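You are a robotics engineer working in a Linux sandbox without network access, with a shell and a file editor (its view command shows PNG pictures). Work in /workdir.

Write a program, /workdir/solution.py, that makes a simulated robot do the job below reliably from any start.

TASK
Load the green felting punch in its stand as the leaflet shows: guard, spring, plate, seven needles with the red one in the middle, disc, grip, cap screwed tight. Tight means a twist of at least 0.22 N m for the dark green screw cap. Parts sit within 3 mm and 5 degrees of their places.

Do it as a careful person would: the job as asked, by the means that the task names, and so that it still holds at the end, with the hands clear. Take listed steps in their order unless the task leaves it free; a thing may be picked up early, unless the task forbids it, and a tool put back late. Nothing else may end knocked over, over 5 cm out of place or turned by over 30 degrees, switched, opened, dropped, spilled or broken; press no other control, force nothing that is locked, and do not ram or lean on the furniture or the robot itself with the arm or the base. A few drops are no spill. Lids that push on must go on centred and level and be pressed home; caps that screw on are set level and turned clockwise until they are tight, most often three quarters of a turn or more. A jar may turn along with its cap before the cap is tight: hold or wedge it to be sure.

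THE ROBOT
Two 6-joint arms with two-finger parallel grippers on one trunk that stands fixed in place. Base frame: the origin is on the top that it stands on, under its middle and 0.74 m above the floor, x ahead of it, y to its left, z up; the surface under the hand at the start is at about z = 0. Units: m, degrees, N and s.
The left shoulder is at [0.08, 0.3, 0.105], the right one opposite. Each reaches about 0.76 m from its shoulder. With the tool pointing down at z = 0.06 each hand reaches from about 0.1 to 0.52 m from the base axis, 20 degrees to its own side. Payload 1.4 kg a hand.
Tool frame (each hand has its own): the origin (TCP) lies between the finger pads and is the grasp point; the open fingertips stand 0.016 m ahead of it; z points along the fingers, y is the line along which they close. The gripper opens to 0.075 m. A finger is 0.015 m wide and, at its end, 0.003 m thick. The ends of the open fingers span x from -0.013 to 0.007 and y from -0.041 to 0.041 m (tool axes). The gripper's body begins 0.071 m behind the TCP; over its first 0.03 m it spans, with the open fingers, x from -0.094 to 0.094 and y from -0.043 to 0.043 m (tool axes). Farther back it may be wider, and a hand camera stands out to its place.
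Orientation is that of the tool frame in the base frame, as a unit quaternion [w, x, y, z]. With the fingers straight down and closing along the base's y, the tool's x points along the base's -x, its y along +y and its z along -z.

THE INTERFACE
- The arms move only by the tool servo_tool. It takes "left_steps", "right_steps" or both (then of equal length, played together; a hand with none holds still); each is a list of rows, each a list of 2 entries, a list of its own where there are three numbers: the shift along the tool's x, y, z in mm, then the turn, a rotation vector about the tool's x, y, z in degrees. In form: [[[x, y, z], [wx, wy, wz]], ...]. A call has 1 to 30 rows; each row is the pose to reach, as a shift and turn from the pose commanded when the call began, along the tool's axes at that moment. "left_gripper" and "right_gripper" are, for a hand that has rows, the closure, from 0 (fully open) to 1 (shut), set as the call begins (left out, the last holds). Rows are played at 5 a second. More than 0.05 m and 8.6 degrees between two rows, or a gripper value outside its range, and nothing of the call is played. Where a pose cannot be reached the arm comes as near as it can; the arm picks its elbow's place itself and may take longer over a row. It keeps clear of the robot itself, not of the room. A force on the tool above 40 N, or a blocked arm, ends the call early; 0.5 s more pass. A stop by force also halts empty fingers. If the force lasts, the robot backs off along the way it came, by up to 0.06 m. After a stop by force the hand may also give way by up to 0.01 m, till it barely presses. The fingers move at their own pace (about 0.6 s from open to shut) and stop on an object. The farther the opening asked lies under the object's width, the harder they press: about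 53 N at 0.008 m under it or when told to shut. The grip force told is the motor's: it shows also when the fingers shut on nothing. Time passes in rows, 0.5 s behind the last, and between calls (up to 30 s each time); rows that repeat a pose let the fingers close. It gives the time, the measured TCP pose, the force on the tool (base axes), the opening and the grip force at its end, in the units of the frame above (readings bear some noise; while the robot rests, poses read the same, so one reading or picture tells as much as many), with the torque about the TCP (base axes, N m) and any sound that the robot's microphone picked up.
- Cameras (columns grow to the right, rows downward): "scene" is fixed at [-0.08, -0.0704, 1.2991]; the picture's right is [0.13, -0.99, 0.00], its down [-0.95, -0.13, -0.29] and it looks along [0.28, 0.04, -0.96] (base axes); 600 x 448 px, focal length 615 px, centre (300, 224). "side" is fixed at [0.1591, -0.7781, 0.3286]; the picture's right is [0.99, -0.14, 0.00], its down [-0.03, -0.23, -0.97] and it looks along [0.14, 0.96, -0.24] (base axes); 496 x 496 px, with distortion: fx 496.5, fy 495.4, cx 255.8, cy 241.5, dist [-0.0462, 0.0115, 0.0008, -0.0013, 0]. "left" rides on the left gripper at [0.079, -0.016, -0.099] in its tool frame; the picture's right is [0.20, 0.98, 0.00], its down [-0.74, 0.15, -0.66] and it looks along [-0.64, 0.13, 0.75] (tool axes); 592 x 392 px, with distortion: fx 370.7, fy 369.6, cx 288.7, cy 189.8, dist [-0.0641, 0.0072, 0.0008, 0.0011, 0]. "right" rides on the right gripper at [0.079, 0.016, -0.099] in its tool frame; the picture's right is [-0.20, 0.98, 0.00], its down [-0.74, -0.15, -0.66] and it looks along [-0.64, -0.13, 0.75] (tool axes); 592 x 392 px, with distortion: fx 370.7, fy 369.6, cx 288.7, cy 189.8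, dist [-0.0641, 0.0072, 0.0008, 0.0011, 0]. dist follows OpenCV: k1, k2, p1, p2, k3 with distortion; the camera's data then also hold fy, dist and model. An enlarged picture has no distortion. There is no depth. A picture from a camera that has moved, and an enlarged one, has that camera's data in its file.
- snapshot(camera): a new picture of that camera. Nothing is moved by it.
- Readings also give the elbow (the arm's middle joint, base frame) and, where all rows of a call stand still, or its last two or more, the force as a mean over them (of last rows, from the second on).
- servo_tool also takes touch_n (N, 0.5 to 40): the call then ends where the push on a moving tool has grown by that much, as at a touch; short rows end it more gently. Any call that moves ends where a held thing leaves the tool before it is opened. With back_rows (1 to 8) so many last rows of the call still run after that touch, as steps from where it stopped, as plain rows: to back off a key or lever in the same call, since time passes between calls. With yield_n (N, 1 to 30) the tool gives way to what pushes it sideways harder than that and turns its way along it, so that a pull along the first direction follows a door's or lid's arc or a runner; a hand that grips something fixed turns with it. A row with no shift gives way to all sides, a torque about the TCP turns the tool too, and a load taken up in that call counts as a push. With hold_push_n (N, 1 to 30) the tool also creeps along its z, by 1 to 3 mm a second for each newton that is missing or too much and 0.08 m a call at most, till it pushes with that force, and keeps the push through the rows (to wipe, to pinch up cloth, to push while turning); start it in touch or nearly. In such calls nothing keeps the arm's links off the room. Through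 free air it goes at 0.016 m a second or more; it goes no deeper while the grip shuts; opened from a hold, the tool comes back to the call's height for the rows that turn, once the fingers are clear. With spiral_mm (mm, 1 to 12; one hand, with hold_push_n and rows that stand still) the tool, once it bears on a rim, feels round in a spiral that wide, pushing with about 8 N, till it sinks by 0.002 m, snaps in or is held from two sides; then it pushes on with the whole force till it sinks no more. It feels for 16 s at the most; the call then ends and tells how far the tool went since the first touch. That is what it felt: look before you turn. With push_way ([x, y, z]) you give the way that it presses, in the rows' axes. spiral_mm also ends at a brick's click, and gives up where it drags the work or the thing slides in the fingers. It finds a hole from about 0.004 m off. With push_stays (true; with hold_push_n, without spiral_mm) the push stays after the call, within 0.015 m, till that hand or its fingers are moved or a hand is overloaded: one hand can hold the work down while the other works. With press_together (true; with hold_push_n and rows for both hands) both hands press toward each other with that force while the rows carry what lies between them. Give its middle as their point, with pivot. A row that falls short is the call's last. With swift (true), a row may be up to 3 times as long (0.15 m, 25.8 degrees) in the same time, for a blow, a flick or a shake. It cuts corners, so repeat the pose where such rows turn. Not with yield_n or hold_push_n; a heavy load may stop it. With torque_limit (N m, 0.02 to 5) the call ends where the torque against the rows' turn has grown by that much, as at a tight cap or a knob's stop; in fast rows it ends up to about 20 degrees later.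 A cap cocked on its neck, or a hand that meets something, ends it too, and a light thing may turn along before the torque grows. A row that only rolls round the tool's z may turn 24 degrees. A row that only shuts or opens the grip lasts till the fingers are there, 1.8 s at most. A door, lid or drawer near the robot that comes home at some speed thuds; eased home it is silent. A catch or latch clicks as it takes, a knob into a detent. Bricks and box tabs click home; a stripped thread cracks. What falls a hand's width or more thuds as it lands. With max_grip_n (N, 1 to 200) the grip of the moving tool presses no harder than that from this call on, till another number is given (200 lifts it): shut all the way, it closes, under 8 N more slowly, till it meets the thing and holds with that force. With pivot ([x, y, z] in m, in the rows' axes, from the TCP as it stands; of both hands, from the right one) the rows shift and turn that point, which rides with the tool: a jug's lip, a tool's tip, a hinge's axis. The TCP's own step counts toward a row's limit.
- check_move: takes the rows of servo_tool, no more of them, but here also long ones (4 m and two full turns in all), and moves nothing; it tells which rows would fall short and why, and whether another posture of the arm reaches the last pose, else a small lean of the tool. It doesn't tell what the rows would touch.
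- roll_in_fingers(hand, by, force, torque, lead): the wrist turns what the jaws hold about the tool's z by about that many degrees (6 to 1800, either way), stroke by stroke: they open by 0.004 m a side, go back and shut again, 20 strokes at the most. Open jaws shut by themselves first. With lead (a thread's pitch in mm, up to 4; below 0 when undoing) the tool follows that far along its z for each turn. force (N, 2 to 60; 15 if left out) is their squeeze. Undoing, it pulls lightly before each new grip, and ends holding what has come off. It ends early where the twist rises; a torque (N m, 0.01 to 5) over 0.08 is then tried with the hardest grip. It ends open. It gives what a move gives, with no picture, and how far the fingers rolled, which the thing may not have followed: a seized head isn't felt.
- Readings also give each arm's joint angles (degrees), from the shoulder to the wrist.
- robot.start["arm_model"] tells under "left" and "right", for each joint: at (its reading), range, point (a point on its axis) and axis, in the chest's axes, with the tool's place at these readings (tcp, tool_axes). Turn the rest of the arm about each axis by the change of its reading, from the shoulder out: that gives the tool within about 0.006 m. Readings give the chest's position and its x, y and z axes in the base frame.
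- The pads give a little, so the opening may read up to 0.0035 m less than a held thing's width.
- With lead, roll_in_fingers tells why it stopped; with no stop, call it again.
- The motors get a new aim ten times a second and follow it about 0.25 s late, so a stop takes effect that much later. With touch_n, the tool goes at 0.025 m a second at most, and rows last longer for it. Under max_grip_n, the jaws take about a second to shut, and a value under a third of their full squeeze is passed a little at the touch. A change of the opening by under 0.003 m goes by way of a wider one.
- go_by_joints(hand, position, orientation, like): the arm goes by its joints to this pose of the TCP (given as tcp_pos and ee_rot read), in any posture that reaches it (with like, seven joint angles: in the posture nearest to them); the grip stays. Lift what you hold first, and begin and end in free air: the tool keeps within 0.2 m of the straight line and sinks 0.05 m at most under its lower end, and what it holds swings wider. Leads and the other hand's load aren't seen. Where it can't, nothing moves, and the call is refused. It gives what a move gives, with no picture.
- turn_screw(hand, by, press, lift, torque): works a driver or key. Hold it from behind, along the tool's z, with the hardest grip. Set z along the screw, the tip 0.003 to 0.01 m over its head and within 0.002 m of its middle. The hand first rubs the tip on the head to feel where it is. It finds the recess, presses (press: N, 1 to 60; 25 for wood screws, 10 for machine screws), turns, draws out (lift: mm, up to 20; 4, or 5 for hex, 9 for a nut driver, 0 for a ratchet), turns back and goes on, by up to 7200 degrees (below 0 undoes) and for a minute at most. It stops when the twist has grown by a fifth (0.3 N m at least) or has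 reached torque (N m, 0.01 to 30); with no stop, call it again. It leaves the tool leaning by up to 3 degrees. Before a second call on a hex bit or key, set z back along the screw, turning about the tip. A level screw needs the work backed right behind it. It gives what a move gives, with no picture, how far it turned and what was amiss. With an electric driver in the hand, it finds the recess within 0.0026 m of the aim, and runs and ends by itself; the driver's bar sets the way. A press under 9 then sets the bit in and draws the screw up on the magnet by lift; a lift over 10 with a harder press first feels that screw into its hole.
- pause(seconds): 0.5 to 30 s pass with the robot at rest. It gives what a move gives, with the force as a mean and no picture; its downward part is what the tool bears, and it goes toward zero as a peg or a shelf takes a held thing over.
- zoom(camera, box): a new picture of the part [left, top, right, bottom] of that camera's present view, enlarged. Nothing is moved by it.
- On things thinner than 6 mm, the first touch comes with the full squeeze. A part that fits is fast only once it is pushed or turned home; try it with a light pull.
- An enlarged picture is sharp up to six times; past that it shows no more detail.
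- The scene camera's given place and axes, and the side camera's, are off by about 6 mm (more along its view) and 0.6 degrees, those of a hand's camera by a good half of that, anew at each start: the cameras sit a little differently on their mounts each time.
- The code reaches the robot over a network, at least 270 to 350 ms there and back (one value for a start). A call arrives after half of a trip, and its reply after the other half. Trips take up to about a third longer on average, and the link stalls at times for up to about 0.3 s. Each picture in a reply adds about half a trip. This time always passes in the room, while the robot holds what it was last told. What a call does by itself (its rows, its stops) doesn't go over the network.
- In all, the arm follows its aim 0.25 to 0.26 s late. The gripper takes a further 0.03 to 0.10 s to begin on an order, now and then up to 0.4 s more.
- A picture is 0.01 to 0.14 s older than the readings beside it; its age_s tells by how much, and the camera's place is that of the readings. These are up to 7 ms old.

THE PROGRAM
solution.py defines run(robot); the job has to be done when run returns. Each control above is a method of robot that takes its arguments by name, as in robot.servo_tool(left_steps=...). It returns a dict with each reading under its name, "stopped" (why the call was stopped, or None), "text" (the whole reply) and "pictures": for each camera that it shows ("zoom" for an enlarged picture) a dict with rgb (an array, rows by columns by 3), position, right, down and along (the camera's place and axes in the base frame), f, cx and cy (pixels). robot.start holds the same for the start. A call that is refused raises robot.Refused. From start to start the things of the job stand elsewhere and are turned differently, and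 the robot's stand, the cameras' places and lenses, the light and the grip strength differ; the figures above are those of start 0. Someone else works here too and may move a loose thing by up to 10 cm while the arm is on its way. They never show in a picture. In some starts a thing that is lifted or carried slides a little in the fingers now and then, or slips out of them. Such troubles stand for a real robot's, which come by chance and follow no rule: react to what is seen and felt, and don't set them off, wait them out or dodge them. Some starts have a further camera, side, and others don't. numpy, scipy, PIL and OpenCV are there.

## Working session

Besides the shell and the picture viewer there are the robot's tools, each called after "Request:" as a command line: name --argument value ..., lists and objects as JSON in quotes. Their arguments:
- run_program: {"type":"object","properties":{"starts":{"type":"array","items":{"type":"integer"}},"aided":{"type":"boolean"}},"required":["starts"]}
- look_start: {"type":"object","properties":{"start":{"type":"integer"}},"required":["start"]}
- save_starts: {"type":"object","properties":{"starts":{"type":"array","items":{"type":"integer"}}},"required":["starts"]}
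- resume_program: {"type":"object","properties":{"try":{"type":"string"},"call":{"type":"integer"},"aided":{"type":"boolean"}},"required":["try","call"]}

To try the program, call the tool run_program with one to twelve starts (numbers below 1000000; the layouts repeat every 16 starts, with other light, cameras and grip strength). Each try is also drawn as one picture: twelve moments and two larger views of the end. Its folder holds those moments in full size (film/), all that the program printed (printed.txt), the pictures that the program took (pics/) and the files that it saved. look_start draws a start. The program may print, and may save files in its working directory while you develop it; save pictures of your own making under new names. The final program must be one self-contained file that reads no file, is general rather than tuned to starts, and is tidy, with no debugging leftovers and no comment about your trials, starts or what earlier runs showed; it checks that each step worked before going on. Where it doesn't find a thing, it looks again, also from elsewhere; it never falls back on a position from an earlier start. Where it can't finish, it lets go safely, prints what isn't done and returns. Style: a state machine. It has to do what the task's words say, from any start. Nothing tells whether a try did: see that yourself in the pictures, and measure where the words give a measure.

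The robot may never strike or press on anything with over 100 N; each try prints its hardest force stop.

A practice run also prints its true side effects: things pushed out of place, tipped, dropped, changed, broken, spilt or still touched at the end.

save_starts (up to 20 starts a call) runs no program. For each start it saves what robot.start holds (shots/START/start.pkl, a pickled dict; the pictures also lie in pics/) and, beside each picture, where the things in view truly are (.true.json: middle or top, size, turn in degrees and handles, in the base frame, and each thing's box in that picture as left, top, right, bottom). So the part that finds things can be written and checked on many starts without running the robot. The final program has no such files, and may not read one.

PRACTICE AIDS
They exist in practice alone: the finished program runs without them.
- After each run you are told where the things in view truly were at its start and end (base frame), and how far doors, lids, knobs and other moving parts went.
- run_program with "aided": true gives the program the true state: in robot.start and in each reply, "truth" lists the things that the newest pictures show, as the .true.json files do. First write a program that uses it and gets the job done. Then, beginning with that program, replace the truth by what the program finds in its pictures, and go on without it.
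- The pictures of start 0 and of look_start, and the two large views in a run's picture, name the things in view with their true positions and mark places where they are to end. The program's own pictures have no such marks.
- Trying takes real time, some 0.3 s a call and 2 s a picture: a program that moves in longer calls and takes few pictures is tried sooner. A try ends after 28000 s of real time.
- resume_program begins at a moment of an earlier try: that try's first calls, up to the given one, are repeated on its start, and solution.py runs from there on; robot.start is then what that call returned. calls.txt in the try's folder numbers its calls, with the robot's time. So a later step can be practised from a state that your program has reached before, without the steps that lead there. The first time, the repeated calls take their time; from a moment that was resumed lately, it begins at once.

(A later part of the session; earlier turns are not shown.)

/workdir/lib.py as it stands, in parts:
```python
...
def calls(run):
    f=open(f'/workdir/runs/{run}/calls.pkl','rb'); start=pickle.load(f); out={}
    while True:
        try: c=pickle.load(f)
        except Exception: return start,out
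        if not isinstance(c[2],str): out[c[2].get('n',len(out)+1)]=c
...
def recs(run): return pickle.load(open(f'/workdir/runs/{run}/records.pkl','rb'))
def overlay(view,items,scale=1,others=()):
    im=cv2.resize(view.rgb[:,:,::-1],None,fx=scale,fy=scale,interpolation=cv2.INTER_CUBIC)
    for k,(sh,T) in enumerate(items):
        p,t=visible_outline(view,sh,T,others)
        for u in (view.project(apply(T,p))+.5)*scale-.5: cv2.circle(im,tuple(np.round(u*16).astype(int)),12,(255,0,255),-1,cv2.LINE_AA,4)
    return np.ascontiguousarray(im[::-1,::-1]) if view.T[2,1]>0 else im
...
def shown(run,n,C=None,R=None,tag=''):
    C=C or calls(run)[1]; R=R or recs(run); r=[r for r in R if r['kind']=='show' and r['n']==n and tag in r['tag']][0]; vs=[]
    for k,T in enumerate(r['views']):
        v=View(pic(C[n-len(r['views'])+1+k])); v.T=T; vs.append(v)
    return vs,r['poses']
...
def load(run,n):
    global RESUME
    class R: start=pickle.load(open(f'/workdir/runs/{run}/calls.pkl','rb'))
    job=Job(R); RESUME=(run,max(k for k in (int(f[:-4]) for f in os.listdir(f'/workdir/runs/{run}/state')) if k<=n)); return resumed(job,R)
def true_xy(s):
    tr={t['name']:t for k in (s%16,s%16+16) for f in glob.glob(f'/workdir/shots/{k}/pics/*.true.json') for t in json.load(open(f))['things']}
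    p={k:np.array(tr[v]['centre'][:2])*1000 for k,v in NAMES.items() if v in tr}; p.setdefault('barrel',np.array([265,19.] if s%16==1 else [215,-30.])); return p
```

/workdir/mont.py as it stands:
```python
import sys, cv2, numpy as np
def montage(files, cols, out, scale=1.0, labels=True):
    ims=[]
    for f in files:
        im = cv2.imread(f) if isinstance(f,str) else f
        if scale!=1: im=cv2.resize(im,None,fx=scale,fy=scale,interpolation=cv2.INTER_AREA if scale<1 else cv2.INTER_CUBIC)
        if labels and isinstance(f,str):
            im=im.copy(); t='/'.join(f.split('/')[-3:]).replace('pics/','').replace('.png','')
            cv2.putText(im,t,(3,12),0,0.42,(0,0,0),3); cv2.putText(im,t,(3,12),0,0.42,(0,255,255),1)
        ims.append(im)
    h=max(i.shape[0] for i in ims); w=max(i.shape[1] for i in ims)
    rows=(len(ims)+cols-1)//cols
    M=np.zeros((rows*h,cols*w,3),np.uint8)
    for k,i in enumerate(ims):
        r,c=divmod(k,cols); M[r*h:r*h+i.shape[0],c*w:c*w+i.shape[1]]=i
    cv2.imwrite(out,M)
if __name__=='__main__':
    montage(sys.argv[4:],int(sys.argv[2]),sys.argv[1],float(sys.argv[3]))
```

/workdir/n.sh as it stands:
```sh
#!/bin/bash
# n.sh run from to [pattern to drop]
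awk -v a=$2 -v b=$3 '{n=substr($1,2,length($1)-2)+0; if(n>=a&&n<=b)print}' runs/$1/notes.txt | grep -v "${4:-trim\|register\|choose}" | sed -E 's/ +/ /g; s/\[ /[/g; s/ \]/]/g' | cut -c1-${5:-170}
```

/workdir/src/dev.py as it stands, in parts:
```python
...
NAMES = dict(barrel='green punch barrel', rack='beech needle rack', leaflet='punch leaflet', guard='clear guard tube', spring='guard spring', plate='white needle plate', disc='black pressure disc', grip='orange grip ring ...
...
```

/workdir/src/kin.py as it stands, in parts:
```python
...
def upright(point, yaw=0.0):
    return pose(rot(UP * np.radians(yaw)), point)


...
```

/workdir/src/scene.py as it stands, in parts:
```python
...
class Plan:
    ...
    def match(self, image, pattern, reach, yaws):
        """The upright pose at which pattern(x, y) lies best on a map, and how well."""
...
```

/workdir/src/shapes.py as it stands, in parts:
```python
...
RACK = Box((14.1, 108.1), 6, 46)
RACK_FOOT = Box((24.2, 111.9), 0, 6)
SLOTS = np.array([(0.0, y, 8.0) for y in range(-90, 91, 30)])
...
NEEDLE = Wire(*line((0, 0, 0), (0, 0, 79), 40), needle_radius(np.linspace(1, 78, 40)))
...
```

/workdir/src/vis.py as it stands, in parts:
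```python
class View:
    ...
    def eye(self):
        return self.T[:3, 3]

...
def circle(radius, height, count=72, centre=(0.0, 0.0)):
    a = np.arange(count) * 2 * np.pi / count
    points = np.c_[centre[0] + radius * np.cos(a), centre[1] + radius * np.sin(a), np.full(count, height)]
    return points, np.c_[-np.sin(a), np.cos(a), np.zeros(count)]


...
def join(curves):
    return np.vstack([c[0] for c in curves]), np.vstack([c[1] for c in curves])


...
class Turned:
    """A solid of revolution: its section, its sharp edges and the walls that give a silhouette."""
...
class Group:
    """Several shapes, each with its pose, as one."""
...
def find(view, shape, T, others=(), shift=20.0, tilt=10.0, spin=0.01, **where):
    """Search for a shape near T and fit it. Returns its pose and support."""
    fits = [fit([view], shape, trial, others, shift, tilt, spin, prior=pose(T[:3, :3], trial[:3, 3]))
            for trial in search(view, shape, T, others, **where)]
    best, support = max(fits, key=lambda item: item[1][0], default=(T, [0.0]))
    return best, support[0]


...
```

```bash
cd /workdir && cat > t.py <<'E'
from lib import *
HOLE=Turned([(0,37),(1,37),(1,37.5),(0,37.5)],[circle(1.05,38,24)],[((1,20),(1,30),1)])
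for run in ['019_start35','019_start46','019_start44','019_start48','017_start59','017_start57','017_start47','019_start39']:
    st,C=calls(run); R=recs(run); A=[];B=[];D=[]
    for x in R:
        if x['kind']=='show' and x['tag']=='rack' and C[x['n']-1][0]=='check_move':
            j=load(run,x['n']-1); vs,P=shown(run,x['n'],C,R,'rack'); v=vs[0]
            sh=Group([(RACK,np.eye(4)),*((NEEDLE if k in j.needles else HOLE,upright(s)) for k,s in enumerate(SLOTS))])
            T,s=find(v,sh,j.places['rack'],tilt=.02,spin=3,span=12,depths=range(-9,10,3),spins=(-2,0,2),keep=6)
            sh2=Group([(RACK,np.eye(4)),(RACK_FOOT,np.eye(4)),*((NEEDLE if k in j.needles else HOLE,upright(s)) for k,s in enumerate(SLOTS))])
            T2,s=find(v,sh2,j.places['rack'],tilt=.02,spin=3,span=12,depths=range(-9,10,3),spins=(-2,0,2),keep=6)
            A.append(P[0][2,3]); B.append(T[2,3]); D.append(T2[2,3])
    print(run,np.round(A,1),np.round(B,1),np.round(D,1))
cv2.imwrite('v/m.png',overlay(v,[(sh2,T2)],2))
E
time python3 t.py
```

```text
019_start35 [-3.5 -1.  -1.6 -3.8 -2.9 -6.8  3.4] [-3.5 -0.6 -1.4 -1.5 -1.6 -4.  -7.1] [-3.5 -0.6 -1.4 -1.6 -1.6 -3.9 -7.1]
019_start46 [ 2.6 -0.8 -1.2 -1.5 -1.1  3.1  6.3] [ 2.7 -0.6 -0.8 -0.8 -0.5 -0.7  5.2] [ 2.7 -0.6 -0.8 -0.8 -0.5 -0.7  5.2]
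019_start44 [-2.4 -2.5 -2.7 -2.3 -2.5 -3.3 -1.4] [-2.4 -2.4 -1.7 -1.5 -2.2 -1.9 -1.8] [-2.4 -2.4 -1.7 -1.5 -2.2 -1.9 -1.7]
019_start48 [-2.5 -2.8 -2.7 -3.1 -3.7 -3.1 -2.8] [-2.5 -2.5 -1.7 -1.9 -3.8 -2.2 -2.5] [-2.5 -2.5 -1.7 -1.9 -3.7 -2.5 -2.6]
017_start59 [-2.   1.8  2.4 -3.2 -2.7 -2.3 -4.7] [-2.   1.8  2.4 -1.7 -2.7 -0.5  0. ] [-2.   1.7  2.3 -1.6 -2.7 -0.5  0. ]
017_start57 [-3.8 -2.3 -2.6 -3.1 -3.1 -3.3 -4. ] [-3.8 -2.5 -1.4 -1.9 -2.4 -2.7 -3.7] [-3.8 -2.5 -1.3 -1.9 -2.4 -2.7 -3.6]
017_start47 [-2.4  2.9  3. ] [-2.4  3.   3. ] [-2.4  3.   3. ]
019_start39 [-3.2 -3.1 -3.8 -3.8 -4.  -3.3 -6.4] [-3.2 -3.1 -3.9 -3.8 -4.  -4.1 -6.4] [-3.1 -3.  -3.9 -3.8 -4.  -4.1 -6.4]
real	0m36.656s
user	0m36.102s
sys	0m0.276s
```

View /workdir/v/m.png

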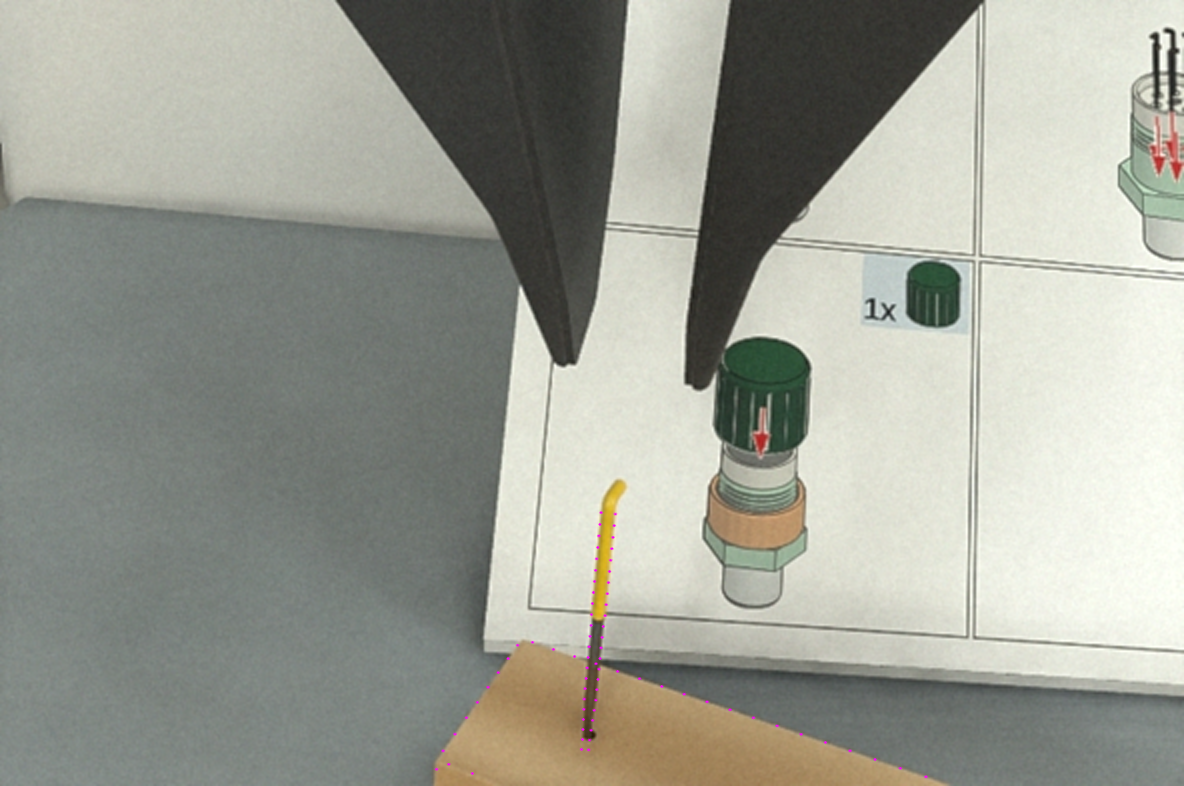

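```bash
cd /workdir && cat > t.py <<'E'
import re,glob,numpy as np
np.set_printoptions(precision=1,suppress=True,linewidth=200)
num=lambda s:[float(x) for x in re.findall(r'-?\d+\.?\d*',s)]
for d in sorted(glob.glob('runs/01[4-7]_start*')):
    st=None;out=[];z=None;rr=None
    for l in open(d+'/notes.txt'):
        if ' STATE ' in l: st=l.split()[2]; first=True
        elif re.match(r'\[\d+\] rack ',l):
            v=num(l.split('[')[2].split(']')[0])
            if st=='read_rack': rr=(l.split()[2][0],v[2])
            elif first: z=(l.split()[2][0],v[2]); first=False
        elif 'measure' in l and 'needle' in l and z:
            c=num(l.split('change')[1].split(']')[0]); out.append(f"{z[0]}{z[1]:.1f}>{z[1]+c[2]:.1f}"); z=None
    if out: print(d[5:],rr,' '.join(out))
E
python3 t.py
```

```text
014_start34 ('l', -3.94) l-4.1>-3.8 r2.8>1.8 l-3.7>-2.7 l-4.2>-3.9 l-4.1>-4.3 l-3.7>-3.9
014_start35 ('l', -3.19) l-4.0>-3.5 r3.6>2.6 l-4.4>-4.2 l-3.5>-3.5 l-4.0>-0.3 l-3.8>-3.2 l-3.5>-3.8
014_start37 ('l', -1.19) l-2.4>-1.9 r-1.5>-1.7 l-5.3>-3.0 l-3.0>-1.0 l-2.4>-1.9 l-2.7>-2.7 l-3.3>-1.8
014_start38 ('l', -3.45) l-5.1>-4.8 l-3.3>-2.8 l-3.8>-3.6 l-4.8>-4.5 l-4.9>-4.9 l-5.0>-4.2 l-6.5>-4.5
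014_start39 ('l', -2.26) l-3.2>-2.7 l-3.5>-2.5 l-3.5>-3.0 l-3.7>-3.7 l-4.2>-3.4 l-3.6>-3.4 l-7.2>-3.8
014_start40 ('l', -3.03) l-3.2>-3.7 l-2.4>-3.2 l-2.9>-2.4 l-2.8>-2.8
014_start41 ('l', -2.72) l-4.6>-4.1 l-2.4>-3.2 l-3.7>-2.7 l-3.1>-2.1 l-4.6>-3.4 l-7.0>-3.5 l-2.6>-4.1
014_start42 ('l', -3.13) r-2.0>-3.2 r-1.5>-2.2 r-1.7>-2.7 r-0.7>-2.2 r1.2>0.9 l-4.1>-1.8 l-3.5>-1.3
014_start43 ('l', -1.68) l-2.3>-2.0 r-1.4>-1.4 l-2.3>-2.5 l-1.8>-1.8 l-2.2>-2.0 l-2.5>-3.0 l-2.0>-2.5
017_start44 ('l', -2.12) l-2.1>-1.1 l-2.2>-1.4 l-1.0>-0.8 l-2.5>-1.3
017_start45 ('l', -1.68) l-2.7>-2.7 l-2.2>1.0 l-3.0>-3.0 l-3.9>-3.9 l-3.7>-2.9 l-5.3>-3.8 l-0.3>-4.3
017_start47 ('l', -2.38) l-2.4>-2.7 r2.9>4.2 r3.0>-2.0
017_start48 ('l', -2.74) l-3.0>-2.8 l-1.3>-1.6 l1.1>-1.1 l-3.7>-2.7 l-4.1>-3.6
017_start49 ('l', -0.84) l-4.0>-3.8
017_start50 ('l', -1.98) l-3.0>-3.2
017_start57 ('l', -3.24) l-3.8>-3.8 l-2.3>-2.5 l-2.6>-2.6 l-3.1>-3.1 l-3.1>-3.3 l-3.3>-3.6 l-4.0>-4.2
017_start59 ('l', -1.25) l-2.0>-1.5 r1.8>2.0 r2.4>1.4 l-3.2>-2.2 l-2.7>-2.2 l-2.3>-2.3 l-4.7>-3.2
```

```bash
cd /workdir && cat fake.py; cat ed.py; python3 - <<'E'
from lib import *
for s in range(16):
    tr={t['name']:t for k in (s%16,s%16+16) for f in glob.glob(f'/workdir/shots/{k}/pics/*.true.json') for t in json.load(open(f))['things']}
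    print(s,{k:v.round().astype(int).tolist() for k,v in true_xy(s).items() if k in('rack','barrel','leaflet')},tr[NAMES['rack']]['yaw'])
E
./n.sh 017_start50 195 215; ./n.sh 017_start44 332 345; ls runs/017_start50/state | sort -n | tail -3;  ls runs/017_start44/state | sort -n | tail -3; sed -n 198,212p runs/017_start50/calls.txt | cut -c1-120
```

```text
# dry run: ideal kinematic robot, blank pictures, vision stubbed
import sys,pickle,os,json,glob,time
os.makedirs('/tmp/fake'+sys.argv[1],exist_ok=True); src=open('/workdir/solution.py').read(); os.chdir('/tmp/fake'+sys.argv[1])
exec(compile(src,'/workdir/solution.py','exec'))
class Fake:
    class Refused(Exception): pass
    def __init__(s,st):
        s.start=pickle.load(open(f'/workdir/shots/{st}/start.pkl','rb'))
        s.start['truth']=[t for k in (st%16,st%16+16) for f in glob.glob(f'/workdir/shots/{k}/pics/*.true.json') for t in json.load(open(f))['things']]
        if st%16 in(1,13): s.start['truth'].append(dict(name='green punch barrel',centre=[.265,.02,.07] if st==1 else [.215,-.03,.07],yaw=-90))
        s.A={h:Arm(h,s.start) for h in('left','right')}; s.T={h:a.kin.forward(a.q) for h,a in s.A.items()}; s.w={h:.075 for h in s.A}; s.t=0
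    def reply(s):
        r=dict(stopped=None,text='',time=s.t,truth=[])
        for h,T in s.T.items():
            x,y,z,w=Rotation.from_matrix(T[:3,:3]).as_quat(); r.update({h+'_ee_rot':[w,x,y,z],h+'_tcp_pos':T[:3,3]/1000,h+'_gripper_width':s.w[h],h+'_wrist_force':[0,0,0],h+'_moment':[0,0,0]})
        return r
    def servo_tool(s,**k):
        for h in s.T:
            if h+'_steps' in k: a,b=k[h+'_steps'][-1]; s.T[h]=s.T[h]@pose(rot(np.radians(b)),a); s.t+=.9+.2*len(k[h+'_steps'])
            if h+'_gripper' in k: s.w[h]=.075*(1-k[h+'_gripper']) or s.w[h]-.012
        return s.reply()
    def go_by_joints(s,**k): s.t+=1; return s.reply()
    def check_move(s,**k): s.t+=.3; return dict(text='ok')
    def zoom(s,camera,box):
        p=dict(s.start['pictures'][camera]); s.t+=.5
        if camera in s.T: C=s.T[camera]@s.A[camera].told_mount; p.update(position=C[:3,3]/1000,right=C[:3,0],down=C[:3,1],along=C[:3,2])
        return dict(pictures=dict(zoom=p),truth=[])
Arm.LAG=Arm.LAG*0+.06; Arm.PLAY=Arm.PLAY*0
find=lambda v,s,T,*a,**k:(T,.9)
find_in_pair=lambda v,s,T,*a,**k:(T,[.9,.9])
fit=lambda v,s,T,*a,**k:(T,[.9]*len(v))
best_match=lambda v,s,trials,*a,**k:trials[len(trials)//2]
find_needle=lambda v,T,*a,**k:(T,[.9]*len(v))
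COL=itertools.cycle([0,0,1,0,0,0,0])
needle_colours=lambda *a:np.array([[200,40,40.] if next(COL) else [200,190,40]])
Part.fills=lambda s,o:True; Job.find_released_needle=lambda s,v:s.goal(23)
show=lambda *a,**k:None
def tp(n):
    t=[t for t in f.start['truth'] if t['name']==NAMES[n]]
    return upright(np.array(t[0]['centre'])*[1000,1000,0],t[0]['yaw']+90*(n in('barrel','rack','leaflet')))@upright([-97*(n=='leaflet'),0,0]) if t else None
find_leaflet=lambda v:tp('leaflet'); find_rack=lambda v:tp('rack'); find_round=lambda n,v,ok:tp(n) if ok(tp(n)[:3,3]) else None; find_standing=lambda v,s,T,sp:T
bare_spots=lambda v:TABLE[(TABLE[:,:2]%20==0).all(1),:2]
for st in sys.argv[1:]:
    DEV.update(n=0,log=None); t=time.time(); f=Fake(int(st))
    try: run(f)
    except Trouble as e: print('TROUBLE',e)
    print(st,DEV['n'],round(f.t),round(time.time()-t),' '.join(l.split('plan')[1].strip().replace('needle ','n').replace('left ','L').replace('right ','R').replace(', ',',') for l in open('notes.txt') if 'grasp plan' in l),[l for l in open('notes.txt') if 'TROUBLE' in l][:2])
def sub(f,*pairs):
    s=open(f).read()
    for a,b in pairs:
        assert a in s,(f,a); s=s.replace(a,b)
    open(f,'w').write(s)
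def between(f,a,b,new):
    s=open(f).read(); i=s.index(a); j=s.index(b,i+1) if b else len(s); open(f,'w').write(s[:i]+new+s[j:])
0 {'barrel': [265, -80], 'rack': [318, 116], 'leaflet': [575, -21]} -94.0
1 {'rack': [385, 236], 'barrel': [265, 19]} -79.0
2 {'barrel': [265, -80], 'rack': [336, 116], 'leaflet': [547, 57]} -81.0
3 {'barrel': [265, -80], 'rack': [333, 130], 'leaflet': [509, 111]} -92.0
4 {'barrel': [265, -130], 'rack': [348, 43], 'leaflet': [571, -102]} -65.0
5 {'barrel': [265, -80], 'rack': [352, 84]} -86.0
6 {'barrel': [215, -30], 'rack': [257, 192], 'leaflet': [433, 80]} -94.0
7 {'barrel': [265, -80], 'rack': [368, 133], 'leaflet': [566, 31]} -110.0
8 {'barrel': [265, -80], 'rack': [369, 151], 'leaflet': [566, 3]} -111.0
9 {'barrel': [215, -30], 'rack': [280, 165], 'leaflet': [531, -3]} -90.0
10 {'barrel': [215, -130], 'rack': [307, 4], 'leaflet': [498, -8]} -87.0
11 {'barrel': [265, -80], 'rack': [343, 118], 'leaflet': [561, 23]} -77.0
12 {'barrel': [265, -80], 'rack': [327, 147], 'leaflet': [539, 10]} -91.0
13 {'rack': [331, 101], 'leaflet': [501, 105], 'barrel': [215, -30]} -89.0
14 {'barrel': [265, -80], 'rack': [329, 120], 'leaflet': [490, 72]} -97.0
15 {'barrel': [265, -80], 'rack': [362, 88], 'leaflet': [540, -68]} -73.0
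[196] measure red needle foot [0.49 0.18 104.09] tilt [-0.16 -0.24] change [-0.12 0.16 0.5] [0.68 0.72] 0.9 TRUE [1. -2.] t1 z[0.104, 0.183]
[197] lowered [0.39 0.54 89.93] [4.3 -7.7 4.5]
[199] measure red needle foot [0.41 -0.4 89.96] tilt [-0.09 -0.44] change [-0.06 0.08 0.] [0.71 0.73] 0.9 TRUE [1. -1.] t1 z[0.09, 0.169]
[200] lowered [0.19 -0.12 68.85] [5.4 -7.9 3.3]
[202] measure red needle foot [-0.08 -0.02 68.84] tilt [-0.03 -0.54] change [-0.06 0.08 0.] [0.75 0.7] 0.9 TRUE [1. -1.] t1 z[0.069, 0.148]
[204] STATE check red needle t 293.6
[206] paint [0.49 0.38] []
[206] placed red needle [0. 0. 23.] 0.0 0.0 TRUE [1. -2.] t2 z[0.023, 0.102]
[206] STATE draw needle 1 t 293.6
[206] grasp plan needle 1 2.05 right (40, 20, 0)
[215] rack right [-1.31 -4.4 -1.28] 0.44 0.01 0.77
[215] needle 0 [-0. 0. 70.5] 0.01 0.78
[332] lowered [-0.36 -0.16 90.74] [5. -7.1 3.4]
[334] measure needle 3 foot [-0.3 0. 90.04] tilt [0.1 -0.14] change [-0.06 0.08 0.] [0.71 0.63] 1.0 TRUE [-1. -1.] t0 z[0.09, 0.169]
[335] lowered [-0.35 0.38 69.68] [4.8 -7. 4.3]
[337] measure needle 3 foot [-0.64 0.37 70.] tilt [0.03 -0.07] change [0.06 -0.08 -0.] [0.78 0.62] 1.0 TRUE [-1. 0.] t0 z[0.07, 0.149]
[339] STATE check needle 3 t 478.0
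[341] paint [0.55 0.52] []
[341] placed needle 3 [0. 0. 23.] 0.0 0.0 TRUE [0. -1.] t2 z[0.023, 0.102]
[341] STATE draw needle 4 t 478.0
[341] grasp plan needle 4 1.06 left (-20, 25, 0)
190.pkl
204.pkl
206.pkl
320.pkl
339.pkl
341.pkl
198 285.0 s zoom
199 285.5 s zoom
200 288.9 s servo_tool
201 289.2 s zoom
202 289.8 s zoom
203 291.4 s servo_tool
204 293.6 s servo_tool
205 293.9 s zoom
206 294.5 s zoom
207 295.2 s check_move
208 300.1 s servo_tool
209 301.1 s go_by_joints
210 302.3 s servo_tool
211 302.7 s check_move
212 305.9 s servo_tool
```

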